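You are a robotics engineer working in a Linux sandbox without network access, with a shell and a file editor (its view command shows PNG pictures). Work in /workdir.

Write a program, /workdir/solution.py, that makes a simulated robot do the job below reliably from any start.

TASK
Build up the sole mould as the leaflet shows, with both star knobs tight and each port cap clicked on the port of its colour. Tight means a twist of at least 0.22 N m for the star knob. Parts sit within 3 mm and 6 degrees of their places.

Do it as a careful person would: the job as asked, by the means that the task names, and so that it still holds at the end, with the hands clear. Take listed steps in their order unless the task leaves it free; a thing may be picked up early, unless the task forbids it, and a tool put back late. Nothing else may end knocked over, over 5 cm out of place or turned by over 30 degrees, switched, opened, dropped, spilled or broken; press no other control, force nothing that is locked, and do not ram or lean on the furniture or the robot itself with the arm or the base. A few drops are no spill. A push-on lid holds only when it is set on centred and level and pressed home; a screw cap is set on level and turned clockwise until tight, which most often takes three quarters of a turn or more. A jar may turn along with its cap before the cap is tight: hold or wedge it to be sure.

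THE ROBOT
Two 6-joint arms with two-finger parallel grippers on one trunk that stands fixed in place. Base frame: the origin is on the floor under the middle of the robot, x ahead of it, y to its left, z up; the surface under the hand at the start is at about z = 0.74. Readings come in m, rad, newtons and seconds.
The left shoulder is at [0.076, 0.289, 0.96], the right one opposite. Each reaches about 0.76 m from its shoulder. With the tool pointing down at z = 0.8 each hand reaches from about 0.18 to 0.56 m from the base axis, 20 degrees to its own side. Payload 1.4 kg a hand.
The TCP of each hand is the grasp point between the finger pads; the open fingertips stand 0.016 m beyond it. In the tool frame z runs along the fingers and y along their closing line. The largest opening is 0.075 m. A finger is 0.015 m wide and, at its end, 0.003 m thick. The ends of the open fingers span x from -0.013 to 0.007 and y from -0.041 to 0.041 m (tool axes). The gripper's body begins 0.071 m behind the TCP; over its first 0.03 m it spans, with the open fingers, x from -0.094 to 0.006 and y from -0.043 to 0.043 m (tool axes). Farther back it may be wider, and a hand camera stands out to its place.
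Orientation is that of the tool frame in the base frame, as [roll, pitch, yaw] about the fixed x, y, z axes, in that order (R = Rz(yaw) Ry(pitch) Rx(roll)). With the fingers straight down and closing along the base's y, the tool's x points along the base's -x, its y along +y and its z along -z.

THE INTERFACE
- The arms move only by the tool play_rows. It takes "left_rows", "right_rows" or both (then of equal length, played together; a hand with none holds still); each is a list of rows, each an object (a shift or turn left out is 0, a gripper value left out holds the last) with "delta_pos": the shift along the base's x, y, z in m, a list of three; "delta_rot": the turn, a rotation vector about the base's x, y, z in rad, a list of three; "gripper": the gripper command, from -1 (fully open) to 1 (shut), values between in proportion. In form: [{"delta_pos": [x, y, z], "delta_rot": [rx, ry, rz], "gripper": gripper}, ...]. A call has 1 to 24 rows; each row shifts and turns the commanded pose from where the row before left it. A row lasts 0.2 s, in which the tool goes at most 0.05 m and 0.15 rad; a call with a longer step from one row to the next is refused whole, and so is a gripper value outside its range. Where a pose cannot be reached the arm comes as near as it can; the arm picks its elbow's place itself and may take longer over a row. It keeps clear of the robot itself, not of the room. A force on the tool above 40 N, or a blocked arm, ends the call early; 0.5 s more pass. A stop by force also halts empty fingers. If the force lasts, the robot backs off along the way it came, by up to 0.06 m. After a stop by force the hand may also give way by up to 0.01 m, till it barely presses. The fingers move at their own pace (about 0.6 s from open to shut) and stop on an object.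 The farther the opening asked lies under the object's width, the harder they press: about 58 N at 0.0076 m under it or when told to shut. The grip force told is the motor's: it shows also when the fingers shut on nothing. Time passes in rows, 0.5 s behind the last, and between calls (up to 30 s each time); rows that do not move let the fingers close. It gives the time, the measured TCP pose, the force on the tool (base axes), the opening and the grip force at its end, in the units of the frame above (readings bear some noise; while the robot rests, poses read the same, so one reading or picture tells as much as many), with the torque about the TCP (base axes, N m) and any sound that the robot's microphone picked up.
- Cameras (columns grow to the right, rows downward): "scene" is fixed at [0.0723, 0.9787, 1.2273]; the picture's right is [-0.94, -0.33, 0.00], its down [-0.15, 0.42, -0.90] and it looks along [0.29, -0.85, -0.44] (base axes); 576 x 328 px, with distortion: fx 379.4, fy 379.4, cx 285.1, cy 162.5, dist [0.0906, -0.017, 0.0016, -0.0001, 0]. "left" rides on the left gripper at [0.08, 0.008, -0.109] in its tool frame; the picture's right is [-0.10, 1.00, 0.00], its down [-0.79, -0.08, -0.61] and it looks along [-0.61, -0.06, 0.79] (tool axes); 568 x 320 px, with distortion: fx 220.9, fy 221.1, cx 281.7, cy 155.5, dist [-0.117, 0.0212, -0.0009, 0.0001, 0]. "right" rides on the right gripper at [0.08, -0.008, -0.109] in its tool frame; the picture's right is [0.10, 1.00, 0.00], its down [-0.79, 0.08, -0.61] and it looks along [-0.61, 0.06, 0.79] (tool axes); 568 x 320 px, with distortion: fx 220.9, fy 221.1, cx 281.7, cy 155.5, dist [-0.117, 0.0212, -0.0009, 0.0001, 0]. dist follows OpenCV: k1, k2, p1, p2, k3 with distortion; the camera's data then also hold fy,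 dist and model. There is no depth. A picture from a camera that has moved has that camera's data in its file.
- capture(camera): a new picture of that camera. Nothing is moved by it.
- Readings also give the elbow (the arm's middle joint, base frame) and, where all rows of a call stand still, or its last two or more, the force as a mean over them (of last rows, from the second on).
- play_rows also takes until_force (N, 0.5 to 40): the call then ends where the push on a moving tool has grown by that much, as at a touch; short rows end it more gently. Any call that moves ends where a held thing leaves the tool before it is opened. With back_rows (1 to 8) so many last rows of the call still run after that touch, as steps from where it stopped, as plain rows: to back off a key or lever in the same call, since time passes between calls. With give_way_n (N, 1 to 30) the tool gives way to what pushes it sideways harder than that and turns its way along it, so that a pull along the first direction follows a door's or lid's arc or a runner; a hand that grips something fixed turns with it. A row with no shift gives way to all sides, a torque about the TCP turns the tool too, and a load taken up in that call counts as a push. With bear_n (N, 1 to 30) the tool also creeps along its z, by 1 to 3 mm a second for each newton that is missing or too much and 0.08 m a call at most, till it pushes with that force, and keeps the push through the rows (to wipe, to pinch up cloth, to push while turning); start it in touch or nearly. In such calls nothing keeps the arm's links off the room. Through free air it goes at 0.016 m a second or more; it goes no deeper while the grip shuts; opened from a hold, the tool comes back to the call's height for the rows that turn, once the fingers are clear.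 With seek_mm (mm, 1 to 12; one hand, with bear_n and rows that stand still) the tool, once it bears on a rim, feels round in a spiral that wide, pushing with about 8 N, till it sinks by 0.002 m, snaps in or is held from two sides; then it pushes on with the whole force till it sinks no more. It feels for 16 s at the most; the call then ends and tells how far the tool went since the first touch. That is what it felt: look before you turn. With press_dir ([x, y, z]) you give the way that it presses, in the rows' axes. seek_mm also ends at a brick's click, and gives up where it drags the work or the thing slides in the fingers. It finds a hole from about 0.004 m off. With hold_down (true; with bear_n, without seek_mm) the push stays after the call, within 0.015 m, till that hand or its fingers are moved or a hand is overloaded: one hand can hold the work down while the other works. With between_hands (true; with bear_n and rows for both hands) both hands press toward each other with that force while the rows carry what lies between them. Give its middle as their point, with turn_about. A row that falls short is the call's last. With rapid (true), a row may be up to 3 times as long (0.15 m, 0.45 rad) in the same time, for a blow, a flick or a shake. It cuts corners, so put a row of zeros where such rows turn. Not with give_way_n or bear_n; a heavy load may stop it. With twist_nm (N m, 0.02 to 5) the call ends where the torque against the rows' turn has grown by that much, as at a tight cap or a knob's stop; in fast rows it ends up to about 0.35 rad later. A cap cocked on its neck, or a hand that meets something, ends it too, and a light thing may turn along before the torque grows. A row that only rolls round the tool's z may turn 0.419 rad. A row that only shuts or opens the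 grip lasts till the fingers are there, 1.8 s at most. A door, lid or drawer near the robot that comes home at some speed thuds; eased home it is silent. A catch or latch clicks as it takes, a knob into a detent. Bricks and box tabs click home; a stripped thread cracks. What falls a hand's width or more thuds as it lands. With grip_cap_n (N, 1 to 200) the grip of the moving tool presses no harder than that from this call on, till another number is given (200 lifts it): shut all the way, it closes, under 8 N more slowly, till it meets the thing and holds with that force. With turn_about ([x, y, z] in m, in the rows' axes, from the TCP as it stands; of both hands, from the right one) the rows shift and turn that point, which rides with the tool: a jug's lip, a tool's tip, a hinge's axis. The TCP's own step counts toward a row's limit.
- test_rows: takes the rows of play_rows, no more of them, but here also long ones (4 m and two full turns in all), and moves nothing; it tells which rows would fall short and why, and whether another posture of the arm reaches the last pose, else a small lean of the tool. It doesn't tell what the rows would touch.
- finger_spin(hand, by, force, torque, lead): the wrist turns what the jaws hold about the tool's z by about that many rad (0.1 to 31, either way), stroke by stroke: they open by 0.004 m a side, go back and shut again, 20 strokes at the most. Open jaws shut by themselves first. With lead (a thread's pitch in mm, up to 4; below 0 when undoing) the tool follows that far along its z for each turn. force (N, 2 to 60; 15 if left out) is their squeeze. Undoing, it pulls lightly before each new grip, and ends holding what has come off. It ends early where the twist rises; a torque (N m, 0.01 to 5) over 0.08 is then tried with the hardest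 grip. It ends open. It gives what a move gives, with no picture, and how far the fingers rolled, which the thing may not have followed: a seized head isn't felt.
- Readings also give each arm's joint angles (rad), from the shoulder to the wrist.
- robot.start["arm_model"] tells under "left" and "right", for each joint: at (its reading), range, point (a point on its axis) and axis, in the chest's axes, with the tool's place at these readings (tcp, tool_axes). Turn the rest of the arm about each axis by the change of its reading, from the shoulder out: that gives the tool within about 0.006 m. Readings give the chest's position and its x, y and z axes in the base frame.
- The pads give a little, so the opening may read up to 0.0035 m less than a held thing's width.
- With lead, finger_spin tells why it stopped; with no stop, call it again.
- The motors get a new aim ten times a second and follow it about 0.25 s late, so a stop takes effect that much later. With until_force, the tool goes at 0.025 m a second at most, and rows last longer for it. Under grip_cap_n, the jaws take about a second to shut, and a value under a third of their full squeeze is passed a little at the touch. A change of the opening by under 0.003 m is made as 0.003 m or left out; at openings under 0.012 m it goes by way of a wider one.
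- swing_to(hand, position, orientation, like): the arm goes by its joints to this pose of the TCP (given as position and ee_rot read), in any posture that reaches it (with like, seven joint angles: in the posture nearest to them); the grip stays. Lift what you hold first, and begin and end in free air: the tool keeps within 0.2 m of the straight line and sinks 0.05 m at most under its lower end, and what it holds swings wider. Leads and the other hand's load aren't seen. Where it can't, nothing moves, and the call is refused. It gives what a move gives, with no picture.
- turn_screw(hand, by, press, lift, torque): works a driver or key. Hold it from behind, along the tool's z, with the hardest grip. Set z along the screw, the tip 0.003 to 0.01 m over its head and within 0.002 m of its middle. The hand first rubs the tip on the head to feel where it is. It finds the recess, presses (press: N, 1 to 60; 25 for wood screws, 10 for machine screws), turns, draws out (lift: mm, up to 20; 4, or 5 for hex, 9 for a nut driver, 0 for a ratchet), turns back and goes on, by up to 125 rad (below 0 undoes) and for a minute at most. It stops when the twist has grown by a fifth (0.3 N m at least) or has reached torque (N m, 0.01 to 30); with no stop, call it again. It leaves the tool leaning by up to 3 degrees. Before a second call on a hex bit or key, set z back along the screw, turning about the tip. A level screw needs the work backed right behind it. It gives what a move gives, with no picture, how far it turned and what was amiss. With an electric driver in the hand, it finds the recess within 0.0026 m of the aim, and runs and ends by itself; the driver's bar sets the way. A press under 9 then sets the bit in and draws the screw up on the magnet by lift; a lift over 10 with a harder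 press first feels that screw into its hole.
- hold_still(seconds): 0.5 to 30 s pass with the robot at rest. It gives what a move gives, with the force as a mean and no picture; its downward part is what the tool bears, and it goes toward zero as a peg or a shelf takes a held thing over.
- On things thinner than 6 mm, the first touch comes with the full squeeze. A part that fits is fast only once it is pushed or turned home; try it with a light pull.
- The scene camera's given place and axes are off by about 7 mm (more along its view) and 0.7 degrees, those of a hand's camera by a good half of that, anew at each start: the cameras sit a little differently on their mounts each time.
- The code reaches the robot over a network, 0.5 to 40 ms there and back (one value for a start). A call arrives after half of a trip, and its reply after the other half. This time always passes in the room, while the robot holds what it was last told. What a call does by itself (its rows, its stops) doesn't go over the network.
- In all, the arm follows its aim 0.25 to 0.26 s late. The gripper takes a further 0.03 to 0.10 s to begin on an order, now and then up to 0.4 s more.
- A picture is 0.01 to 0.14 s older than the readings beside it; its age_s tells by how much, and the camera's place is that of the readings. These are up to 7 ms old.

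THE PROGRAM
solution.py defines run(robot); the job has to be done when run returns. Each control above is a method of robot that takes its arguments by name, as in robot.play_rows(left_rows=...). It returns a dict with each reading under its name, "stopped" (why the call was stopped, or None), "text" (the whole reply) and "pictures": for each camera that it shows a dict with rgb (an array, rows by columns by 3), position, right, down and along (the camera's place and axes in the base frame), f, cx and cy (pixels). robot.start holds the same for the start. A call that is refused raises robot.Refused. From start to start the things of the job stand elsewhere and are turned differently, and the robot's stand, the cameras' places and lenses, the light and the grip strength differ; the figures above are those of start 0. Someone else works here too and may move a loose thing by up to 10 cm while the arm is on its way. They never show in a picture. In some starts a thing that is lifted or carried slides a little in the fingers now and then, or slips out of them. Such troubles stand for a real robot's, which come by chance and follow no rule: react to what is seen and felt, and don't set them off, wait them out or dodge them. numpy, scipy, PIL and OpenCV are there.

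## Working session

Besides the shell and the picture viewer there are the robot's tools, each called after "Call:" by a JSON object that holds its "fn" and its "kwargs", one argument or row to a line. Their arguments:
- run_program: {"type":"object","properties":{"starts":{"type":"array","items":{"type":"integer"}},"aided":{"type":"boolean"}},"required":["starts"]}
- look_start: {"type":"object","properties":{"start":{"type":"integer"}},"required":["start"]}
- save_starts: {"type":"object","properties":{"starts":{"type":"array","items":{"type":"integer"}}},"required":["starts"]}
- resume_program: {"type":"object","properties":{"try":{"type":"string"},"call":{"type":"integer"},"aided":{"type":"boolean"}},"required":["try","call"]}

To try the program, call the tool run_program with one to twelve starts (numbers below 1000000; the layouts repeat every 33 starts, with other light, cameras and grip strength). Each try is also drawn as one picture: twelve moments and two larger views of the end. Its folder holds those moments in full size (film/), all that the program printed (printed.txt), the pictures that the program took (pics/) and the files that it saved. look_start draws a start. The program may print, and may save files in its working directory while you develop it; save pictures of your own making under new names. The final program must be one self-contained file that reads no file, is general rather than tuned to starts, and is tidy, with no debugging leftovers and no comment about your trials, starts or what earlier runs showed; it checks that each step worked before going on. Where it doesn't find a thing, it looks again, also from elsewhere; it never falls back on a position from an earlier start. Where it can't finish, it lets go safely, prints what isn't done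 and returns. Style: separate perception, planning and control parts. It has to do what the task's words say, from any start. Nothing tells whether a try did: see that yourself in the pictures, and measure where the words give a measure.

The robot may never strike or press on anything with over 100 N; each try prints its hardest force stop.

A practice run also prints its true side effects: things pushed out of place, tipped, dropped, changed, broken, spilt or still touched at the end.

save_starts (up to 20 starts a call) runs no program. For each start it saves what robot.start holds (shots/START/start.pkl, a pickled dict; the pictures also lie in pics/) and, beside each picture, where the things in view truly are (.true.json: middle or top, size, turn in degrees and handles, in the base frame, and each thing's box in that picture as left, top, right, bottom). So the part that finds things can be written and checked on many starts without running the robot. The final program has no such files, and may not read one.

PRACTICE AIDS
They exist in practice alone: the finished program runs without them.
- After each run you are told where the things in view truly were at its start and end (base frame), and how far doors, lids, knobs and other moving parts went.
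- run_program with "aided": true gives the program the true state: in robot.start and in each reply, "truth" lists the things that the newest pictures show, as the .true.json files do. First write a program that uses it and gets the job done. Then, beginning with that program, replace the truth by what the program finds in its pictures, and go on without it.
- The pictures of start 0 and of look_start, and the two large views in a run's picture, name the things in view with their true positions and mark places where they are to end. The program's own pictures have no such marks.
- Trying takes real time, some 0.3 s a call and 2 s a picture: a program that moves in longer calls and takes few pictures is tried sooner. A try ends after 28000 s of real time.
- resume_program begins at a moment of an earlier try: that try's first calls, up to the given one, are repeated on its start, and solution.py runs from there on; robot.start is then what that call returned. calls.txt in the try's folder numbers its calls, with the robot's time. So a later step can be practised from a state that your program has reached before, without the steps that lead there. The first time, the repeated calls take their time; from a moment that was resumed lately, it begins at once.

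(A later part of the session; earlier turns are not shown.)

```bash
cd /workdir && cat src/g_control.py
```

```text
# ======================================================================================
# Control
# ======================================================================================

class Dropped(Trouble):
    """The held part has left the fingers."""


def read_pose(reply, hand):
    return pose(Rotation.from_euler('xyz', reply[hand + '_ee_rot']).as_matrix(), reply[hand + '_position'])


def picture_pose(picture):
    left, _, right = np.linalg.svd(np.array([picture['right'], picture['down'], picture['along']], float).T)
    return pose(left @ right, picture['position'])


class Arm:
    """Moves one arm in the calibrated frame.

    In free air, rows are worked out from the readings, which takes up the sag. In touch with the work
    the joints serve as springs: the arm keeps count of its aim, and the aim's lead over the readings
    both sets and tells the forces.
    """
    STIFFNESS = np.array([80., 80., 80., 10., 10., 10.])     # N m per rad
    STIR = 3.       # N

    def __init__(self, robot, hand, calibration):
        self.robot, self.hand, self.calibration = robot, hand, calibration
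        self.linkage, self.reply = calibration.linkages[hand], robot.start
        self.load, self.held_width, self.aim, self.snapped = 0., None, None, False

    def note(self, *words):
        self.robot.note(*words)

    @property
    def posture(self):
        return self.linkage.angles(read_pose(self.reply, self.hand))

    @property
    def tool(self):
        return self.calibration.tool(self.hand, self.posture, self.load)

    @property
    def width(self):
        return self.reply[self.hand + '_grip_width']

    def posture_for(self, T):
        q = self.calibration.angles(self.hand, T, self.load)
        if not np.isfinite(q).all():
            raise Trouble(f'out of reach for the {self.hand} arm')
        return q

    def play(self, steps, opening=None, **options):
        """Plays steps (shift, rotation vector) as rows. Tells why it stopped early, if it did."""
        rows = [{'delta_pos': [float(v) for v in step[:3]], 'delta_rot': [float(v) for v in step[3:]]} for step in steps]
        if opening is not None:
            rows[0]['gripper'] = float(1 - 2 * min(opening, OPEN) / OPEN)
        for first in range(0, len(rows), 24):
            self.reply = self.robot.play_rows(**{self.hand + '_rows': rows[first:first + 24]}, **options)
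            self.snapped |= any(sound in self.reply['text'].partition('heard:')[2] for sound in ('snap', 'click'))
            if self.reply['stopped']:
                self.aim = None
            if self.held_width is not None and self.width < self.held_width - 5 * MM:
                raise Dropped('the part has slipped out')
            if self.reply['stopped']:
                return self.reply['stopped']
        return None

    # ---- in free air -----------------------------------------------------------------------

    def follow(self, postures, pace=1., opening=None):
        """Goes along straight lines in joint space through some postures."""
        postures, self.aim = [self.posture, *postures], None
        fine = np.vstack([np.linspace(a, b, 2 + int(norm(b - a) / .05))[:-1] for a, b in zip(postures, postures[1:])] + [postures[-1]])
        moves = np.array(self.steps_between(fine))
        times = np.r_[0, np.cumsum(np.maximum(norm(moves[:, :3]) / .046, norm(moves[:, 3:]) / .14) / pace + 1e-9)]
        at = np.linspace(0, times[-1], 2 + int(times[-1]))
        stopped = self.play(self.steps_between(np.array([np.interp(at, times, column) for column in fine.T]).T), opening)
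        if stopped:
            raise Trouble(f'the {self.hand} arm was stopped: {stopped}')

    def steps_between(self, postures):
        poses = [self.linkage.frames(q)[-1] for q in postures]
        return [difference(b, a) for a, b in zip(poses, poses[1:])]

    def line(self, T, stride=15 * MM):
        """Goes straight to a pose."""
        self.aim = None
        self.bear(T, stride=stride)
        self.aim = None

    def settle(self, T, tolerance=.5 * MM, tries=3):
        """Corrects the tool's place until it is near a pose; its height matters less. Gives the miss that is left."""
        for _ in range(tries):
            miss = difference(T, self.tool)
            if norm(miss[:3] * (1, 1, .3)) < tolerance and norm(miss[3:]) < tolerance / .07:
                break
            self.line(displaced(self.tool, .75 * miss))
        return norm(difference(T, self.tool)[:3] * (1, 1, .5))

    # ---- in touch ----------------------------------------------------------------------------

    def wound(self, T, force, at=None):
        """The aim that holds the tool at a pose while it exerts a force at a point."""
        q = self.posture_for(T)
        twists = self.linkage.twists(self.calibration.true_frames(self.hand, q, 0))
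        return q + np.r_[force, np.cross(T[:3, 3] if at is None else at, force)] @ twists / self.STIFFNESS

    def bear(self, T, push=0., at=None, stride=3 * MM):
        """Moves the aim to a pose, and beyond it for a push; the push counts from when the arm was last free."""
        start, self.aim = self.posture if self.aim is None else self.aim, self.wound(T, (0, 0, -push), at)
        step, = self.steps_between([start, self.aim])
        count = 1 + int(max(norm(step[:3]) / stride, norm(step[3:]) / min(.08, 10 * stride)))
        return self.play([step / count] * count)

    def lower(self, T, at, force, floor=-np.inf):
        """Lowers the tool towards a pose, or to a floor above it. Gives the height that is left, measured at a point.

        While it sticks it pushes harder, up to the force that a function allows at that height.
        """
        point, push = apply(inv(T), at), 0
        height = apply(self.tool, point)[2] - at[2]
        while height > floor + MM:
            stopped = self.bear(shift(z=max(height - 7 * MM, floor - MM, -3 * MM)) @ T, push, at)
            before, height = height, apply(self.tool, point)[2] - at[2]
            self.note(f'    lower {push:.0f} N', show(difference(self.tool @ shift(*point), T @ shift(*point))), stopped or self.exerts(at)[2].round(1))
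            if stopped or before - height < MM and push >= force(height):
                break
            push += (2 + push / 4) * (before - height < MM)
        return height

    def stir(self, T, at, bias):
        """Lowers the tool to a pose while it pushes this way and that, so that no rim holds the work up.

        The pushes act at a point and lean towards a bias, which is the last of them.
        """
        point, ways = apply(inv(T), at), np.c_[circle(0, 0, self.STIR, 8)[[0, 4, 2, 6, 1, 5, 3, 7]], np.zeros(8)]
        height, stalls = apply(self.tool, point)[2] - at[2], 0
        while height > MM and stalls < 2:
            drops = np.maximum(height - np.linspace(2, 10, len(ways)) * MM, -3 * MM)
            self.wind([self.wound(shift(z=z) @ T, bias + way, at + (0, 0, height)) for z, way in zip(drops, ways)])
            before, height = height, apply(self.tool, point)[2] - at[2]
            stalls = stalls + 1 if before - height < 1.5 * MM else 0
            self.note('    stir', show(difference(self.tool @ shift(*point), T @ shift(*point))), self.aim is not None and self.exerts(at)[:3].round(1))
        self.wind([self.wound(shift(z=height + z) @ T, force, at) for z, force in ((0, 1.5 * bias), (-2 * MM, bias), (-2 * MM, 0 * bias))])

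    def wind(self, aims):
        """Moves the aim through some postures, and dwells at each."""
        aims = [self.posture if self.aim is None else self.aim, *aims]
        self.aim = aims[-1]
        fine = [q for a, b in zip(aims, aims[1:]) for q in [*np.linspace(a, b, 3 + int(norm(b - a) / .2))[1:], b]]
        return self.play(self.steps_between([aims[0], *fine]))

    def sweep(self, poses, push=0., **options):
        """Moves the aim through some poses, one for each row."""
        aims = [self.posture if self.aim is None else self.aim] + [self.wound(T, (0, 0, -push)) for T in poses]
        self.aim = aims[-1]
        return self.play(self.steps_between(aims), **options)

    def twist(self, poses, torque):
        """Turns clockwise through some poses until the torque has grown by so much. Gives the angle, and whether it has."""
        before = yaw_of(self.tool)
        stopped = self.sweep(poses, 1., twist_nm=torque)
        return (before - yaw_of(self.tool) + .5) % (2 * np.pi) - .5, 'torque' in (stopped or '')

    def is_held_down(self):
        """Whether the tool stays where it is under a light pull."""
        self.bear(self.tool)
        T = self.tool
        self.bear(shift(z=6 * MM) @ T, -2.)
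        risen = self.tool[2, 3] - T[2, 3]
        self.note('    pull', risen * 1e3, self.exerts(T[:3, 3])[2], self.reply[self.hand + '_wrist_force'])
        self.bear(T)
        return risen < 3.5 * MM

    def exerts(self, at):
        """The force that the tool exerts, and its moment about a point."""
        twists = self.linkage.twists(self.calibration.true_frames(self.hand, self.posture, 0))
        return np.linalg.solve((adjoint(shift(*-at)) @ twists).T, self.STIFFNESS * (self.aim - self.posture))

    # ---- fingers and camera --------------------------------------------------------------------

    def hold(self, mass):
        """Takes note of a part of that mass between the fingers, or of none."""
        self.held_width, self.load, self.aim = None if mass is None else self.width, mass or 0., None

    def open(self, width=OPEN):
        self.hold(None)
        self.play([np.zeros(6)], width)

    def close(self, force=60):
        self.play([np.zeros(6)], 0., grip_cap_n=force)
        return self.width

    def come_to_rest(self):
        """Waits until the readings stand still; the arm may still be moving when a call returns."""
        for k in range(8):
            before = self.tool
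            self.play([np.zeros(6)])
            if norm(difference(self.tool, before) * (1, 1, 1, .15, .15, .15)) < .5 * MM:
                break
        if k > 1:
            self.note('      waited', k)

    def look(self):
        self.come_to_rest()
        picture = self.robot.capture(camera=self.hand)['pictures'][self.hand]
        return View(picture, self.hand, self.posture, self.width, self.load)
```

```bash
cd /workdir && sed -n 1,260p src/h_job.py
```

```text
# ======================================================================================
# The job
# ======================================================================================

# Tool poses (x, y, z, yaw, tilt) from which each hand surveys the table; the last one is its place of rest.
SURVEY = {
    'right': [(.30, -.22, .90, 0, -15), (.38, -.22, .90, 0, -10), (.46, -.22, .90, 0, 0), (.54, -.20, .90, 0, 18),
              (.48, -.05, .90, 0, 18), (.39, -.05, .90, 0, 0), (.31, -.04, .90, 0, -15), (.32, .07, .94, 30, 12),
              (.40, .04, .92, 100, 10), (.33, .0, .95, 110, 0), (.42, -.12, .92, 90, -10), (.40, -.16, .90, -80, -10),
              (.30, -.44, .95, -30, 0)],
    'left': [(.30, .14, .93, 0, -15), (.40, .14, .93, 0, -3), (.50, .14, .92, 0, 15), (.42, .08, .92, 60, -5),
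             (.51, .30, .92, 0, 10), (.40, .30, .96, 0, -4), (.30, .32, .93, 0, -15), (.38, .30, .92, 80, -10),
             (.30, .50, .93, 0, -10), (.39, .50, .93, 0, 0), (.48, .50, .92, 0, 15), (.42, .42, .92, -70, -5),
             (.34, .30, .93, -60, -10), (.28, .52, .95, 35, 0)],
}
# Where a part is aimed, relative to its seat, in one try after another.
AIMS = np.vstack([np.zeros((2, 2)), circle(0, 0, 1.8, 6)[[0, 3, 1, 4, 2, 5]], circle(0, 0, 3.2, 8)[[0, 4, 2, 6, 1, 5, 3, 7]]]) * MM
GRAVITY = 9.81
KNOB_PITCH = 1.25 * MM
KNOB_TORQUE = .5     # N m; the leaflet asks for 0.22 at least
CAP_PUSHES = range(6, 39, 4)


def survey_pose(x, y, z, yaw, tilt):
    return tool_pose((x, y, z), yaw * DEG, tilt * DEG)


def show(d):
    return (d * [1e3, 1e3, 1e3, 57.3, 57.3, 57.3]).round(1)


class Missed(Trouble):
    """The part is not where the fingers went for it."""


class Job:
    def __init__(self, robot):
        start = robot.start
        calibration = Calibration({hand: Linkage(hand, start['chest position']) for hand in HANDS},
                                  {hand: inv(read_pose(start, hand)) @ picture_pose(start['pictures'][hand]) for hand in HANDS})
        self.scene = Scene(calibration, [step.kind for step in STEPS])
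        self.arms = {hand: Arm(robot, hand, calibration) for hand in HANDS}
        self.working, self.to_do = None, list(STEPS)

    def note(self, *words):
        print(*words)

    def keep(self, *things):
        pass

    # ---- getting about and looking -----------------------------------------------------------

    def survey(self):
        """Pictures the whole table, calibrates the arms from those pictures and finds the parts."""
        views = []
        self.arms['right'].follow([self.arms['right'].linkage.angles(survey_pose(*SURVEY['right'][-1]))])
        for hand, arm in self.arms.items():
            for place in SURVEY[hand]:
                arm.follow([arm.linkage.angles(survey_pose(*place))])
                views.append(arm.look())
        self.scene.calibrate(views)
        self.scene.search(views)
        self.keep('survey', None, views, None)
        for part in self.scene.parts:
            if part.missing:
                self.note('missing', part.name)
                self.follow_hints(part)

    def travel(self, hand, T, opening=None):
        """Takes an arm to a pose over everything, after the other arm has gone to rest."""
        if self.working not in (None, hand):
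            self.rest()
        self.working, arm, part = hand, self.arms[hand], self.held_by(hand)
        points = [gripper_skin(round(width, 3)) for width in (arm.width, opening) if width is not None]
        if part:
            radius, corners = part.kind.radius, part.kind.corners
            inner = grid_points(-radius, radius, -radius, radius, .012, corners[:, 2].min())
            points.append(apply(part.grasp.held, np.vstack([corners, inner[part.kind.shape.solids.distance(inner) < 8 * MM]])))
        up, onward = Planner(self.scene).way(hand, arm.posture, arm.posture_for(T), np.vstack(points))
        if opening is not None and opening > arm.width + 3 * MM and up:
            arm.follow(up)
            up = []
        arm.follow(up + onward, .6 if part else 1., opening)

    def held_by(self, hand):
        return next((part for part in self.scene.parts if part.hand == hand), None)

    def rest(self):
        if self.working:
            self.travel(self.working, survey_pose(*SURVEY[self.working][-1]))
        self.working = None

    def look(self, hand):
        view, part = self.arms[hand].look(), self.held_by(hand)
        self.scene.locate([view])
        view.base = self.scene.follow(view, part.kind.shape.solids.placed(view.tool @ part.grasp.held, 2 * MM) if part else Solids([]))
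        return view

    def close_views(self, point, count, distance, before=(), axis=np.zeros(3)):
        """Adds to some pictures of a place more from near by and from other sides, by choice along an axis."""
        options, views = Planner(self.scene).viewpoints(point, distance), list(before)

        def cost(option):
            strain, hand, T, way = option
            alike = sum(3 * max(0, 1 - norm(way - unit(view.camera[:3, 3] - point))) for view in views)
            return (strain + alike + (np.arccos(way[2]) / DEG - 38) ** 2 / 300 + .5 * (hand != self.working) - 4 * abs(way @ axis)
                    + .1 * norm(self.scene.calibration.angles(hand, T) - self.arms[hand].posture))

        for _ in range(count if options else 0):
            _, hand, T, _ = min(options, key=cost)
            self.travel(hand, T, OPEN)
            views.append(self.look(hand))
        self.scene.locate(views)
        return views

    def overview(self):
        views = []
        for hand in sorted(HANDS, key=lambda hand: hand != self.working):
            for place in SURVEY[hand]:
                self.travel(hand, survey_pose(*place), OPEN)
                views.append(self.look(hand))
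        self.scene.locate(views)
        return views

    # ---- finding a part ------------------------------------------------------------------------

    def inspect(self, part, spot, yaw=None):
        """Looks closely for a part at a spot, and takes its pose from there. Tells whether it is there."""
        kind, scene, expected, views, axis = part.kind, self.scene, part.pose, [], np.zeros(3)
        for count in (2, 1, 1):
            views = self.close_views(spot, count, max(.175, 2 * kind.radius), views, axis)
            finds = [scene.examine(views, part, spot, yaw if kind.symmetry == 1 else None, Relief(scene.fixtures()))]
            if expected is not None:
                finds.append(scene.confirm(views, part, expected, doubt_about(expected, kind.middle, (2, 2, .5), (1, 1, 2))))
            finds = [find for find in finds if find and not scene.taken(kind, find.pose, part)]
            find = max(finds, key=lambda find: find.score, default=None)
            self.note('  inspect', part.name, [f'{f.share:.2f}' for f in finds], find and
                      f'paint {find.paint:.2f} ends {find.ends:.1f} lean {lean_of(find.pose) / DEG:.0f} {(apply(find.pose, kind.middle) - spot) * 1e3}')
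            self.keep('inspect', part.name, views, find.pose if find else shift(*spot))
            if not find or not kind.accepts(find, -.15) or kind.accepts(find, .05) and (not kind.ends or find.ends > .7):
                break
            axis = find.pose[:3, 2] * bool(kind.ends)
        part.pose = None
        if find and kind.accepts(find):
            part.lay(find.pose)
        for other in list(scene.gone(views)):
            if other is not part:
                self.note('  gone', other.name)
                other.pose = None
        return part.loose

    def follow_hints(self, part):
        hints = self.scene.hints.get(part.name, [])
        while hints:
            if self.inspect(part, *hints.pop(0)):
                return True
        return False

    def locate(self, part):
        """Finds where a part lies now: where it was last, or near there, or anywhere on the table."""
        scene = self.scene

        def check():
            return part.loose and self.inspect(part, part.spot, yaw_of(part.pose)) or self.follow_hints(part)

        if check():
            return
        for distance in (.22, .28) if part.spot is not None else ():
            (x, y, _), reach = part.spot, .65 * distance
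            views = self.close_views(part.spot, 4, distance)
            self.keep('near', part.name, views, shift(*part.spot))
            scene.search(views, (x - reach, x + reach, y - reach, y + reach), part)
            if check():
                return
        for _ in range(2):
            views = self.overview()
            self.keep('overview', part.name, views, None)
            scene.search(views, wanted=part)
            if check():
                return
        raise Trouble(f'the {part.name} is not to be seen')

    # ---- taking and setting down -----------------------------------------------------------------

    def take(self, part, hand, T, grasp):
        arm, kind = self.arms[hand], part.kind
        self.travel(hand, shift(z=HOVER) @ T @ grasp.tool, grasp.opening)
        view = self.look(hand)
        find = self.scene.confirm([view], part, T, doubt_about(T, kind.middle, (1, 1, .3), (.3, .3, 1)))
        self.note('  before', f'{find.share:.2f} paint {find.paint:.2f}', show(difference(find.pose, T)))
        self.keep('before', part.name, [view], find.pose)
        if not kind.accepts(find, -.12):
            raise Missed(f'the {part.name} is no longer there')
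        goal = find.pose @ grasp.tool
        arm.line(shift(z=14 * MM) @ goal)
        arm.line(shift(z=3 * MM) @ goal, 5 * MM)
        arm.settle(goal, .7 * MM)
        self.note('  at grasp', show(difference(goal, arm.tool)))
        held = inv(arm.tool) @ find.pose
        if norm(difference(goal, arm.tool)[:3]) > 4 * MM or not -6 * MM < arm.close() - grasp.width < 5 * MM:
            self.note('  missed', arm.width)
            arm.open(grasp.opening)
            arm.line(shift(z=HOVER) @ goal)
            raise Missed(f'the fingers missed the {part.name}')
        self.note('  width', arm.width, grasp.width)
        part.hand, part.grasp = hand, grasp._replace(tool=inv(shift(y=-(held @ grasp.contact)[1, 3]) @ held))
        arm.hold(kind.mass)
        arm.bear(shift(z=HOVER) @ arm.tool, -kind.mass * GRAVITY, stride=8 * MM)
        self.check_grasp(part, (1, .5, .5), (1.5, 2, 3))

    def check_grasp(self, part, mm=(.5, .3, .5), degrees=(.5, 1, 1)):
        """Looks how a part sits between the fingers. Gives the base's pose as the same picture shows it.

        What looks like a slide has to show against a second background too.
        """
        arm, views, doubt = self.arms[part.hand], [self.look(part.hand)], spread(np.array(mm), np.array(degrees))
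        steady, slid = self.scene.in_hand(views, part, doubt)
        if slid and not part.kind.mass:
            T = arm.tool
            arm.line(shift(z=20 * MM) @ T)
            views.append(self.look(part.hand))
            arm.line(T, 7 * MM)
            steady, slid = self.scene.in_hand(views, part, doubt)
        find, view = slid or steady, views[0]
        self.note('  in hand', len(views), 'SLID' if slid else '', f'{find.share:.2f} p{find.paint:.2f} e{find.ends:.1f}', show(difference(find.pose @ part.grasp.contact, part.grasp.held @ part.grasp.contact)),
                  'base', None if view.base is None else show(difference(view.base, self.scene.base))[:3])
        self.keep('hand', part.name, views, view.tool @ find.pose)
        part.grasp = part.grasp._replace(tool=inv(find.pose))
        return self.scene.base if view.base is None else view.base

    def correct_grasp(self, part, rise):
        """Takes note that a held part is higher than it looks: it is nearer to the camera, along the same ray."""
        tool, T = self.arms[part.hand].tool, self.held_pose(part)
        ray = apply(T, part.kind.middle) - (tool @ self.scene.calibration.mount(part.hand))[:3, 3]
        part.grasp = part.grasp._replace(tool=inv(shift(*ray * rise / min(ray[2], -.6 * norm(ray))) @ T) @ tool)

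    def held_pose(self, part):
        return self.arms[part.hand].tool @ part.grasp.held

    def let_go(self, part):
        """Takes the strain out of the arm, opens the fingers and lifts them clear."""
        arm = self.arms[part.hand]
        arm.bear(arm.tool, part.kind.mass * GRAVITY)
        part.lay(self.held_pose(part))
        part.hand = None
        arm.open(min(part.grasp.opening, part.grasp.width + 14 * MM))
        arm.line(shift(z=HOVER) @ arm.tool, 10 * MM)

    def set_down(self, part, T):
        arm, kind = self.arms[part.hand], part.kind
        self.travel(part.hand, shift(z=25 * MM) @ T @ part.grasp.tool)
        self.check_grasp(part)
        arm.line(shift(z=7 * MM) @ T @ part.grasp.tool)
        arm.lower(T @ part.grasp.tool, apply(T, kind.middle), lambda height: 0)
        self.let_go(part)
        pitch = min(kind.rests, key=lambda pitch: abs(pitch - lean_of(T)))
        part.lay(kind.resting(*part.spot[:2], apply(T, kind.corners)[:, 2].min(),
                              np.arctan2(-T[1, 2], -T[0, 2]) if np.sin(pitch) > .1 else yaw_of(T), pitch))
```

```bash
cd /workdir && sed -n 261,500p src/h_job.py; cat devrun.py; cat build.sh; cat stub.py
```

```text
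    def put_aside(self, part):
        """Frees the hand of a part: on a free spot if there is one, else on whatever lies below."""
        try:
            self.set_down(part, Route(Planner(self.scene, part), part, None).aside(part.hand, part.grasp))
        except Dropped:
            self.lose(part)
        except Trouble:
            T = self.held_pose(part)
            corners = apply(T, part.kind.corners)
            T = shift(z=(self.scene.relief().at(corners) - corners[:, 2]).max()) @ T
            self.arms[part.hand].lower(T @ part.grasp.tool, apply(T, part.kind.middle), lambda height: 0)
            self.let_go(part)

    def lose(self, part):
        """Takes note that a part has left the fingers, and lifts them."""
        arm, spot = self.arms[part.hand], apply(self.held_pose(part), part.kind.middle)
        part.pose, part.hand, part.spot = None, None, np.r_[spot[:2], self.scene.relief().at(spot) + .01]
        arm.hold(None)
        arm.follow([Planner(self.scene).raised(arm.hand, arm.posture, 20 * MM)])

    # ---- fitting a part ----------------------------------------------------------------------------

    def insert(self, part, step, seat):
        """Brings a held part onto its seat, given in the base's frame. Tells whether it went there."""
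        arm, scene, heavy = self.arms[part.hand], self.scene, part.kind.mass > 0
        self.travel(part.hand, shift(z=step.entry + 22 * MM) @ scene.base @ seat @ part.grasp.tool)
        self.check_grasp(part)
        for aim in AIMS:
            arm.line(shift(z=step.entry + 8 * MM) @ scene.base @ seat @ part.grasp.tool, 5 * MM)
            seen = self.check_grasp(part) @ seat
            T = shift(*apply(turn(2, yaw_of(arm.tool)), (*aim, 0))) @ seen
            above = shift(z=step.entry + 2.5 * MM) @ T @ part.grasp.tool
            if arm.settle(above, .4 * MM, 4) > 4 * MM:
                self.note('  stuck over seat', show(difference(arm.tool, above)))
                break
            self.note('  over seat', show(difference(self.held_pose(part), shift(z=step.entry) @ T)))
            arm.snapped = False
            height = arm.lower(T @ part.grasp.tool, apply(T, part.kind.middle), lambda height: 0 if height < 0 else 2 if heavy else 4,
                               step.engaged - 2 * MM if heavy else step.release or -np.inf)
            if part.name == 'knob':
                fitted = self.start_thread(part, shift(z=height) @ T)
            elif part.name.endswith('cap'):
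                fitted = height < step.engaged and self.click_on(part, T)
            else:
                fitted = height < step.engaged and (not heavy or self.work_down(part, step, seen))
            self.note('  fitted', fitted, round(height * 1e3, 1))
            if fitted:
                return True
            arm.bear(shift(z=step.entry + 5 * MM) @ T @ part.grasp.tool, stride=5 * MM)
            if height > step.engaged and not heavy and 3 * MM < abs(step.entry - MM - height) < 8 * MM:
                self.note('  corrected')
                self.correct_grasp(part, .7 * (step.entry - MM - height))
        arm.bear(shift(z=HOVER) @ arm.tool, stride=5 * MM)
        return False

    def work_down(self, part, step, T):
        """Takes a ring or the plate down its pins; a ring is kept to the outside. Tells whether it lies flat on its seat."""
        arm, outward = self.arms[part.hand], T[:3, 1] * np.sign(step.seat[1, 3])
        for _ in range(4):
            arm.stir(T @ part.grasp.tool, apply(T, part.kind.middle), 2 * outward)
            self.check_grasp(part)
            held = self.held_pose(part)
            height = (apply(held, part.kind.middle) - apply(T, part.kind.middle))[2]
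            self.note('  worked down', round(height * 1e3, 1), show(difference(held, T)))
            if height < 2.5 * MM and lean_of(held) < 1.8 * DEG:
                return True
            arm.bear(shift(z=min(height + 10 * MM, step.engaged - 3 * MM)) @ T @ part.grasp.tool)
        return False

    def click_on(self, part, T):
        """Pushes a cap home until it is heard to snap. Tells whether it is fast."""
        arm, at = self.arms[part.hand], apply(T, part.kind.middle)
        for push in CAP_PUSHES:
            if arm.snapped or arm.bear(shift(z=-MM) @ T @ part.grasp.tool, push, at):
                break
            self.note(f'    push {push}', arm.snapped, arm.reply[part.hand + '_wrist_force'], show(difference(self.held_pose(part), T)))
        return arm.snapped or arm.is_held_down()

    def start_thread(self, part, T):
        """Turns a knob that stands on its stud, and tells by a light pull whether the thread has taken."""
        arm = self.arms[part.hand]
        arm.sweep([T @ shift(z=-2 * MM) @ turn(2, -angle) @ part.grasp.tool for angle in np.arange(STROKE_STEP, FIRST_TURN, STROKE_STEP)], 3.)
        return arm.is_held_down()

    def press(self, part, seat, height):
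        """Pushes a part that stands too high down with the fingertips."""
        top = apply(self.scene.base @ seat, (0, 0, part.kind.corners[:, 2].max()))
        hand, T = Planner(self.scene, part).poke(top, part.kind.bore)
        arm = self.arms[hand]
        self.travel(hand, shift(z=height + 25 * MM) @ T, part.kind.bore)
        self.look(hand)
        arm.line(shift(z=height + 6 * MM) @ T, 5 * MM)
        arm.settle(shift(z=height + 4 * MM) @ T)
        arm.lower(T, top, lambda height: 10 * (height > 0))
        arm.bear(shift(z=25 * MM) @ T, stride=8 * MM)

    def check_seat(self, part, step, seat):
        """Looks from several sides whether a part sits on its seat, and presses a light one home if it stands high."""
        kind, scene = part.kind, self.scene
        for presses in range(3):
            part.lay(shift(z=step.entry) @ scene.base @ seat)
            views = [self.look(self.working)]
            for count, least in ((1, .62), (2, .5)):
                views = self.close_views(apply(scene.base @ seat, kind.middle), count, max(.175, 2 * kind.radius), views)
                find, height = scene.on_seat(views, part, seat, step.entry + 4 * MM)
                self.note('  on seat', len(views), f'{find.share:.2f} paint {find.paint:.2f} ends {find.ends:.1f} height {height * 1e3:.1f}')
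                self.keep('seated', part.name, views, find.pose)
                if find.share > least and height < step.play:
                    part.seat = shift(z=step.entry * (part.name == 'knob')) @ seat
                    return True
            if find.share > least:
                part.lay(find.pose)
            if find.share < least or kind.mass or presses == 2:
                return False
            self.press(part, seat, height)

    def choose(self, step):
        """Of several like parts, the one that lies as far to the left as this seat does among theirs."""
        parts = [p for p in self.scene.parts if p.name == step.kind and p.seat is None]
        seats = sorted([s for s in STEPS if s.kind == step.kind][-len(parts):], key=lambda s: (self.scene.base @ s.seat)[1, 3])
        parts.sort(key=lambda p: 0 if p.spot is None else p.spot[1])
        return next(part for part, other in zip(parts, seats) if other is step)

    def carry(self, part, step):
        """Takes a part one stage on its way: onto its seat, or to a spot where it can be taken better. Tells whether it is seated."""
        for tight in (False, True):
            route = Route(Planner(self.scene, part, tight), part, self.scene.base @ shift(z=step.release) @ step.seat)
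            cost, hand, T, grasp = route.pick()
            if np.isfinite(cost):
                break
        else:
            raise Trouble(f'no way to take the {part.name} to its seat')
        self.note(part.name, hand, f'tight {tight} cost {cost:.1f} tilt {np.arccos(-(T @ grasp.tool)[2, 2]) / DEG:.0f} touch {grasp.touch * 1e3}')
        self.take(part, hand, T, grasp)
        at_seat, T = route.put(hand, part.grasp)
        if not at_seat:
            self.set_down(part, T)
            return False
        seat = step.seat @ inv(route.seat) @ T
        if not self.insert(part, step, seat):
            raise Trouble(f'the {part.name} does not go in')
        seat = seat @ turn(2, yaw_of(inv(self.scene.base @ seat) @ self.held_pose(part)) * (part.name == 'knob'))
        self.let_go(part)
        return self.check_seat(part, step, seat)

    def install(self, step):
        """Seats the part of one step, and gives that part."""
        part = self.choose(step)
        for _ in range(12):
            self.locate(part)
            try:
                if self.carry(part, step):
                    return part
            except Dropped as trouble:
                self.note(trouble)
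                self.lose(part)
                near = norm((part.spot - apply(self.scene.base @ step.seat, part.kind.middle))[:2]) < 8 * MM
                if near and not step.fastened and self.check_seat(part, step, step.seat):
                    return part
            except Trouble as trouble:
                self.note(trouble)
                if part.hand:
                    self.put_aside(part)
        raise Trouble(f'the {part.name} does not go onto its seat')

    # ---- clamping ----------------------------------------------------------------------------------

    def turn_knob(self, part, most):
        """Turns a knob clockwise, stroke by stroke, by an angle or until it is tight. Tells whether it is tight."""
        hand, tools = Planner(self.scene, part).stroke(part.kind, self.scene.base @ part.seat)
        arm, opening, tight = self.arms[hand], part.kind.grips[0][1] + GAP, False
        self.travel(hand, shift(z=HOVER) @ self.scene.base @ part.seat @ tools[0], opening)
        seen = self.look(hand).base
        base = self.scene.base if seen is None else seen
        while most > 0 and not tight:
            stroke = base @ part.seat @ tools[:2 + int(most / STROKE_STEP)]
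            arm.line(shift(z=3 * MM) @ stroke[0])
            arm.settle(stroke[0], .7 * MM)
            if abs(arm.close() - part.kind.grips[0][1]) > 6 * MM:
                raise Trouble('the fingers missed the knob')
            turned, tight = arm.twist(stroke[1:], KNOB_TORQUE)
            self.note('  stroke', round(turned / DEG), tight, arm.width, arm.reply[hand + '_moment'][2])
            most -= max(turned, STROKE_STEP)
            part.seat = shift(z=-turned / (2 * np.pi) * KNOB_PITCH) @ part.seat
            arm.bear(arm.tool)
            arm.open(opening)
            if most > 0 and not tight:
                arm.follow([arm.posture_for(shift(z=3 * MM) @ T) for T in stroke[::-1]])
        arm.line(shift(z=HOVER) @ arm.tool, 10 * MM)
        return tight

    def clamp(self, knobs, steps):
        """Tightens the knobs in turn. One is run down first, or the other would lever the plate up."""
        self.turn_knob(knobs[1], 4.5 * 2 * np.pi)
        for index in (0, 1, 0, 1):
            for _ in range(3):
                tight = self.turn_knob(knobs[index], 8 * 2 * np.pi)
                height = knobs[index].seat[2, 3] - steps[index].seat[2, 3]
                self.note('knob', index, tight, round(height * 1e3, 1))
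                if not tight or height < 2.5 * MM:
                    break
            if not tight or height > 2.5 * MM:
                raise Trouble('a knob does not get tight')

    # ---- the whole job -------------------------------------------------------------------------------

    def build(self):
        self.survey()
        while self.to_do:
            steps = [step for step in self.to_do if step.kind == self.to_do[0].kind]
            parts = [self.install(step) for step in steps]
            if steps[0].kind == 'knob':
                self.clamp(parts, steps)
            del self.to_do[:len(steps)]

    def stand_clear(self):
        for part in self.scene.parts:
            if part.hand:
                self.put_aside(part)
        if self.working:
            self.arms[self.working].open(self.arms[self.working].width + 10 * MM)
        self.rest()


def run(robot):
    job = Job(robot)
    for stage in (job.build, job.stand_clear):
        try:
            stage()
        except (Trouble, robot.Refused) as trouble:
            print(f'Stopped: {trouble}.')
    print('Not done: ' + ', '.join(step.kind for step in job.to_do) if job.to_do else 'The mould is built up.')
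"""Dev harness: logs calls and kept views."""
import sys,pickle,time,traceback,os,glob,re
os.environ['OMP_NUM_THREADS']=os.environ['OPENBLAS_NUM_THREADS']='1'
from sol import *
cv2.setNumThreads(1); Find.__new__.__defaults__=(0,); Grasp.__new__.__defaults__=(.075,)
np.set_printoptions(precision=1,suppress=True,linewidth=200)
TN={'heel':'heel insert','waist':'waist insert','toe':'toe insert','vent':'vent plug','pin':'guide pin','outer ring':'outer side ring','inner ring':'inner side ring','plate':'core plate','sprue':'sprue bush','collar':'clamp collar','knob':'star knob','red cap':'red port cap','blue cap':'blue port cap'}
class Spy:
    def __init__(s,r): s.r=r; s.start=r.start; s.Refused=r.Refused; s.f=open('texts.txt','w'); s.n=0; s.truth=None; s.last=None
    def __getattr__(s,name):
        def f(**k):
            out=getattr(s.r,name)(**k); s.n+=1; s.truth=out.get('truth',s.truth)
            if name!='capture':
                s.last=out; h=k.get('hand') or ('left' if 'left_rows' in k else 'right')
                t=out['text']; t=' '.join(l for l in t.split('\n') if not l.startswith(('left_','right_','chest','clock','left joints allow','right joints allow')))
                s.f.write(f"{s.n} {name} {[(a,len(b) if a.endswith('rows') else b) for a,b in k.items()]} {out.get('stopped')} F{out.get(h+'_wrist_force')} M{out.get(h+'_moment')} w{out.get(h+'_grip_width')} | {t[:400]}\n"); s.f.flush()
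            return out
        return f
class DevJob(Job):
    def __init__(s,robot,resume=None):
        s.spy=Spy(robot); s.spy.note=s.note; s.out=open('log.txt','w'); s.k=open('kept.pkl','wb')
        if resume is None: Job.__init__(s,s.spy); return
        run,n=resume; d=pickle.load(open(glob.glob(f'/workdir/runs/{run}*')[0]+f'/snap{n}.pkl','rb'))
        s.__dict__.update(d); s.spy.n=n; s.arms={h:Arm(s.spy,h,s.scene.calibration) for h in HANDS}
        for p in s.scene.parts: p.kind=KINDS[p.name]; p.grasp=None
        s.to_do=STEPS[sum(p.seat is not None for p in s.scene.parts):]; s.survey=lambda:None
    def note(s,*w): print(f'[{s.spy.n}]',*w,file=s.out,flush=True)
    def keep(s,*t): pickle.dump((s.spy.n,*t),s.k); s.k.flush()
    def snap(s,name=None):
        if name: pickle.dump(s.scene,open(name+'.pkl','wb'))
        else: pickle.dump({k:v for k,v in s.__dict__.items() if k not in('spy','out','k','arms','survey')},open(f'snap{s.spy.n}.pkl','wb')); s.note('snap')
    def check_grasp(s,part,*a):
        g0=part.grasp; r=Job.check_grasp(s,part,*a); tr=s.spy.truth
        if tr:
            tr=tr['things'] if isinstance(tr,dict) else tr; T=s.held_pose(part); m=apply(T,part.kind.middle)
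            c=[t for t in tr if t['name']==TN[part.name] and norm(t['centre']-m)<.04]; b=[t for t in tr if t['name']=='mould base']
            if b: s.spy.true_base=flat(*b[0]['centre'][:2],.762,b[0]['yaw']*DEG)
            B=s.spy.__dict__.get('true_base')
            if c and B is not None:
                t=min(c,key=lambda t:norm(t['centre']-m)); x=apply(s.scene.base@inv(B),t['centre'])
                s.note('      true-est (tool axes)',s.arms[part.hand].tool[:3,:3].T@(x-m)*1e3,'tilt',t['tilt'],'est',round(lean_of(T)/DEG,1))
                s.keep('truth',part.name,[],dict(g0=tuple(g0),doubt=a,centre=x,t=t,dyaw=yaw_of(s.scene.base@inv(B))))
        return r
    def install(s,step):
        s.snap(); s.note('STEP',[k for k,x in enumerate(STEPS) if x is step][0],step.kind,'t',s.spy.last and s.spy.last['clock'])
        p=Job.install(s,step); s.truly(step.kind); return p
    def truly(s,name):
        if not s.spy.truth: return
        s.spy.capture(camera='scene'); tr=s.spy.truth
        tr=tr['things'] if isinstance(tr,dict) else tr
        b=[t for t in tr if t['name']=='mould base']
        if not b: return
        B=flat(*b[0]['centre'][:2],.762,b[0]['yaw']*DEG)
        for t in tr:
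            x=apply(inv(B),t['centre'])*1e3
            if t['name']==TN[name] and abs(x[0])<140 and abs(x[1])<80: s.note('  TRUE',name,x,'z',(np.array(t['foot_top_z'])-.762)*1e3,'tilt',t['tilt'],'yaw',t['yaw']-b[0]['yaw'])
def guarded(job,f):
    try: f()
    except Exception: job.note(traceback.format_exc()[-700:]); print('EXC')
    job.snap('scene')
def full(robot,resume=None):
    job=DevJob(robot,resume); t=time.time()
    for stage in (job.build,job.stand_clear):
        try: stage()
        except Exception as e: job.note(traceback.format_exc()[-900:]); print('STOP',repr(e)[:100])
    job.note('END',[s.kind for s in job.to_do],'real',round(time.time()-t),'cpu',round(time.process_time()),'MB',__import__('resource').getrusage(0).ru_maxrss//1024); print('left',len(job.to_do)); job.snap('scene')
#!/bin/bash
cd /workdir; cat src/*.py > sol.py
import sys; sys.path.insert(0,'/workdir')
from devrun import *
def run(robot): full(robot)
```

```bash
cd /workdir && cat rt.py hs.py y3.py y5.py y6.py sub.py lg.sh kv.py; ls runs | tail -30; ls shots | head -50; ls shots/21 shots/21/pics; df -h /workdir | tail -1
```

```text
"""offline routes from a snapshot: rt.py RUN[:call]…"""
from kv import *
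def az(T): return f"t{np.arctan2(-T[2,0],-T[2,2])/DEG:.0f}"
def snapscene(run,n=None):
    d=glob.glob(f'/workdir/runs/{run}')[0]
    f=f'{d}/snap{n}.pkl' if n else sorted(glob.glob(d+'/snap*.pkl'),key=lambda f:int(f.split('snap')[1][:-4]))[0]
    sc=pickle.load(open(f,'rb'))['scene']
    for p in sc.parts: p.kind=KINDS[p.name]; p.grasp=None
    return sc
def choose(sc,step):
    parts=[p for p in sc.parts if p.name==step.kind and p.seat is None]
    seats=sorted([s for s in STEPS if s.kind==step.kind][-len(parts):],key=lambda s:(sc.base@s.seat)[1,3])
    parts.sort(key=lambda p:0 if p.spot is None else p.spot[1])
    return next(p for p,o in zip(parts,seats) if o is step)
def routes(sc,verbose=False):
    out=[]
    for st in STEPS:
        p=choose(sc,st); line=''; t=time.time(); first=None; sp=p.spot; ln=None if p.pose is None else round(lean_of(p.pose)/DEG)
        if p.pose is None: out.append(st.kind+' MISSING'); p.seat=st.seat; continue
        try:
            for leg in range(4):
                r=Route(Planner(sc,p),p,sc.base@shift(z=st.release)@st.seat); r.total,h,T,g=r.pick(); seat,P=r.put(h,g); first=first or r.total
                line+=f" | {h[0]} {r.total:.1f} d{g.touch[2]*1e3:.0f} {az(T@g.tool)} -> {'SEAT' if seat else (P[:2,3]*1e3).round()} {az(P@g.tool)}"
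                if seat: break
                pit=min((0,90,180),key=lambda a:abs(a*DEG-lean_of(P))); m=apply(P,p.kind.middle)
                p.lay(p.kind.resting(m[0],m[1],apply(P,p.kind.corners)[:,2].min(),np.arctan2(-P[1,2],-P[0,2]) if pit==90 else yaw_of(P),pit*DEG))
        except Trouble as e: line+=' TROUBLE '+str(e); first=99
        p.seat=st.seat
        if verbose or first>6.5: out.append(f'{st.kind} {(sp*1e3).round()} lean {ln} {time.time()-t:.0f}s'+line)
    return out
if __name__=='__main__':
    for a in sys.argv[1:]:
        if a=='v': continue
        if a.isdigit():
            from u2 import gets
            sc=gets(int(a))[0]
            for p in sc.parts:
                p.kind=KINDS[p.name]; p.spot=None
                if p.pose is not None: p.lay(p.pose)
        else: sc=snapscene(a)
        print(a,(sc.base[:2,3]*1e3).round(),round(yaw_of(sc.base)/DEG),*routes(sc,'v' in sys.argv),sep='\n   ',flush=True)
# builds a set of in-hand sequences with truth:  hs.py RUNS...
from kv import *
seqs=[]
for d in sorted(sum([glob.glob(f'runs/{r}*') for r in sys.argv[2:]],[])):
    run=d[5:]
    f=open(d+'/kept.pkl','rb'); K=[]
    while True:
        try: k=pickle.load(f)
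        except EOFError: break
        if k[1] in('hand','truth','before'): K.append(k)
    cur=None
    for a,b in zip(K,K[1:]+[None]):
        if a[1]=='before': cur=[]; seqs.append((run,a[2],cur))
        if a[1]=='hand' and b and b[1]=='truth' and cur is not None: cur.append(dict(n=a[0],view=a[3][0],T=a[4],**b[4]))
seqs=[s for s in seqs if s[2]]
pickle.dump(seqs,open(sys.argv[1],'wb')); print(len(seqs),sum(len(s[2]) for s in seqs))
for run,name,S in seqs:
    kind=KINDS[name]; out=[]; bad=False
    for r in S:
        e=r['view'].tool[:3,:3].T@(r['centre']-apply(r['T'],kind.middle))*1e3; dt=r['t']['tilt']-lean_of(r['T'])/DEG
        bad|=(norm(e)>3.2 and r is not S[0]) or norm(e)>5 or abs(dt)>2.6; out.append(f"{r['n']}:{e[0]:.0f},{e[1]:.0f},{e[2]:.0f}/{dt:.0f}")
    if bad: print(run[4:],name,*out[:9])
from kv import *
S=pickle.load(open(sys.argv[1],'rb')); sc=Scene(None,[]); t=time.time(); n=0
for run,name,R in S:
    p=Part(name); kind=p.kind; p.grasp=Grasp(*R[0]['g0']); out=[]; bad=False
    for k,r in enumerate(R):
        v=r['view']; mm,dg=r['doubt'] or ((.5,.3,.5),(.5,1,1)); n+=1
        st,sl=sc.in_hand([v],p,spread(np.array(mm),np.array(dg))); tag=''
        if sl:
            tag='?'
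            if k+1<len(R): st,sl=sc.in_hand([v,R[k+1]['view']],p,spread(np.array(mm),np.array(dg)))
            if sl: tag='!'+str(show(difference(sl.pose@p.grasp.contact,p.grasp.held@p.grasp.contact))[[0,2,4]].round().astype(int))+f'{st.share:.1f}>{sl.share:.1f} '
        f=sl or st; p.grasp=p.grasp._replace(tool=inv(f.pose)); T=v.tool@f.pose
        e=v.tool[:3,:3].T@(r['centre']-apply(T,kind.middle))*1e3; dt=r['t']['tilt']-lean_of(T)/DEG
        bad|=(norm(e)>3.5 and k>0) or norm(e)>5 or abs(dt)>2.6 or bool(tag); out.append(f"{r['n']}{tag}:{e[0]:.0f},{e[1]:.0f},{e[2]:.0f}/{dt:.0f}")
    if bad: print(run[4:],name,*out[:10])
print((time.time()-t)/n)
from kv import *
for run in sys.argv[1:]:
    sc=scene(run); out=[]; parts=sc.parts
    for p in parts: p.kind=KINDS[p.name]
    for n,tag,name,V,T in kept(run):
        if tag=='seated' and KINDS[name].radius>.025:
            k=[i for i,s in enumerate(STEPS) if s.kind==name][0]; st=STEPS[k]
            sc.parts=[]
            for s in STEPS[:k]: p=Part(s.kind); p.seat=s.seat; sc.parts.append(p)
            t=time.time(); f,h=sc.on_seat(V,Part(name),st.seat,st.entry+4*MM); d=show(to_twist(inv(sc.base@st.seat)@f.pose))
            out.append(f'{n} {name[:5]} v{len(V)} {f.share:.2f} h{h*1e3:.1f} {d[3:5]}'+(f' {time.time()-t:.1f}s' if name=='plate' else ''))
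    print(run,' | '.join(out))
from kv import *
run=sys.argv[1]; sc=scene(run)
for p in sc.parts: p.kind=KINDS[p.name]
for n,tag,name,V,T in kept(run):
    if tag in('near','overview') and n>=int(sys.argv[2]):
        sc2=copy.deepcopy(sc); w=[p for p in sc2.parts if p.name==name and p.missing][0]; sc2.locate(V); t=time.time()
        if T is not None: x,y,_=T[:3,3]; r=.15; reg=(x-r,x+r,y-r,y+r)
        else: reg=Scene.REGION
        sc2.search(V,reg,w); B=inv(sc2.base)
        print(n,tag,w.loose,round(time.time()-t,1),[(apply(B@f.pose,w.kind.middle)*1e3,f'{f.share:.2f} {f.paint:.2f}') for k,f in sc2.debug if k==name and f.share*f.paint>.3],[apply(B,h[0])*1e3 for h in sc2.hints[name]])
        if n==int(sys.argv[2]):
            tops=sc2.top_views(V,reg,Relief(sc2.fixtures())); top=tops[0]
            im=top.mean(lambda c:c,3)*170; like=top.mean(lambda c:likeness(c,w.kind.paint))*255
            save(cv2.resize(grid([im[::-1],like[::-1].repeat(3,2),(norm(top.field)[::-1,:,None]*255).repeat(3,2)],3),None,fx=3,fy=3))
def sub(f,a,b):
    f='/workdir/src/'+f+'.py' if '.' not in f else f
    s=open(f).read(); assert s.count(a)==1,(f,a,s.count(a)); open(f,'w').write(s.replace(a,b))
#!/bin/bash
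# lg.sh run step [lines] : log of one step
awk -v s="$2" '/ STEP /{on=($3==s)} on' /workdir/runs/$1/log.txt | grep -v "snap$" | sed 's/  */ /g' | cut -c1-${4:-130} | head -${3:-70}
from dev import *
import sys
def kept(run):
    f=open(glob.glob(f'/workdir/runs/{run}*')[0]+'/kept.pkl','rb'); out=[]
    while True:
        try: out.append(pickle.load(f))
        except EOFError: return out
def scene(run): return pickle.load(open(glob.glob(f'/workdir/runs/{run}*')[0]+'/scene.pkl','rb'))
if __name__=='__main__':
    K=kept(sys.argv[1])
    if len(sys.argv)==2: print([(k[0],k[1],k[2]) for k in K])
    else:
        ims=[]; full='f' in sys.argv; bare='b' in sys.argv
        for n,tag,name,V,T in K:
            if str(n) in sys.argv[2:]:
                kind=KINDS[name]
                for v in V:
                    items=[] if bare else [(kind.shape,T)]
                    if full: ims.append(overlay(v,items,1))
                    else: ims.append(zoom(v,apply(T,kind.middle),max(.022,kind.radius*1.4),300,items))
                    cv2.putText(ims[-1],f'{n} {tag}',(2,28),0,.45,(255,255,0),1)
        save(grid(ims,2 if full else 4))
020_start3
020_start4
021_start0
021_start1
021_start3
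021_start4
022_start0
023_start0
024_start0
025_start0
026_start10
026_start11
026_start12
026_start13
026_start14
026_start7
026_start8
026_start9
027_start14
028_start14
029_start10
029_start11
029_start12
029_start13
029_start16
029_start19
029_start20
029_start7
029_start8
029_start9
0
1
10
11
12
13
14
15
16
17
18
19
2
20
21
22
23
24
25
26
27
28
29
3
30
31
32
33
34
35
4
5
6
7
8
9
shots/21:
pics
start.pkl

shots/21/pics:
000_left.json
000_left.png
000_left.true.json
000_right.json
000_right.png
000_right.true.json
000_scene.json
000_scene.png
000_scene.true.json
/dev/vda        252G  7.7G   74G  10% /
```

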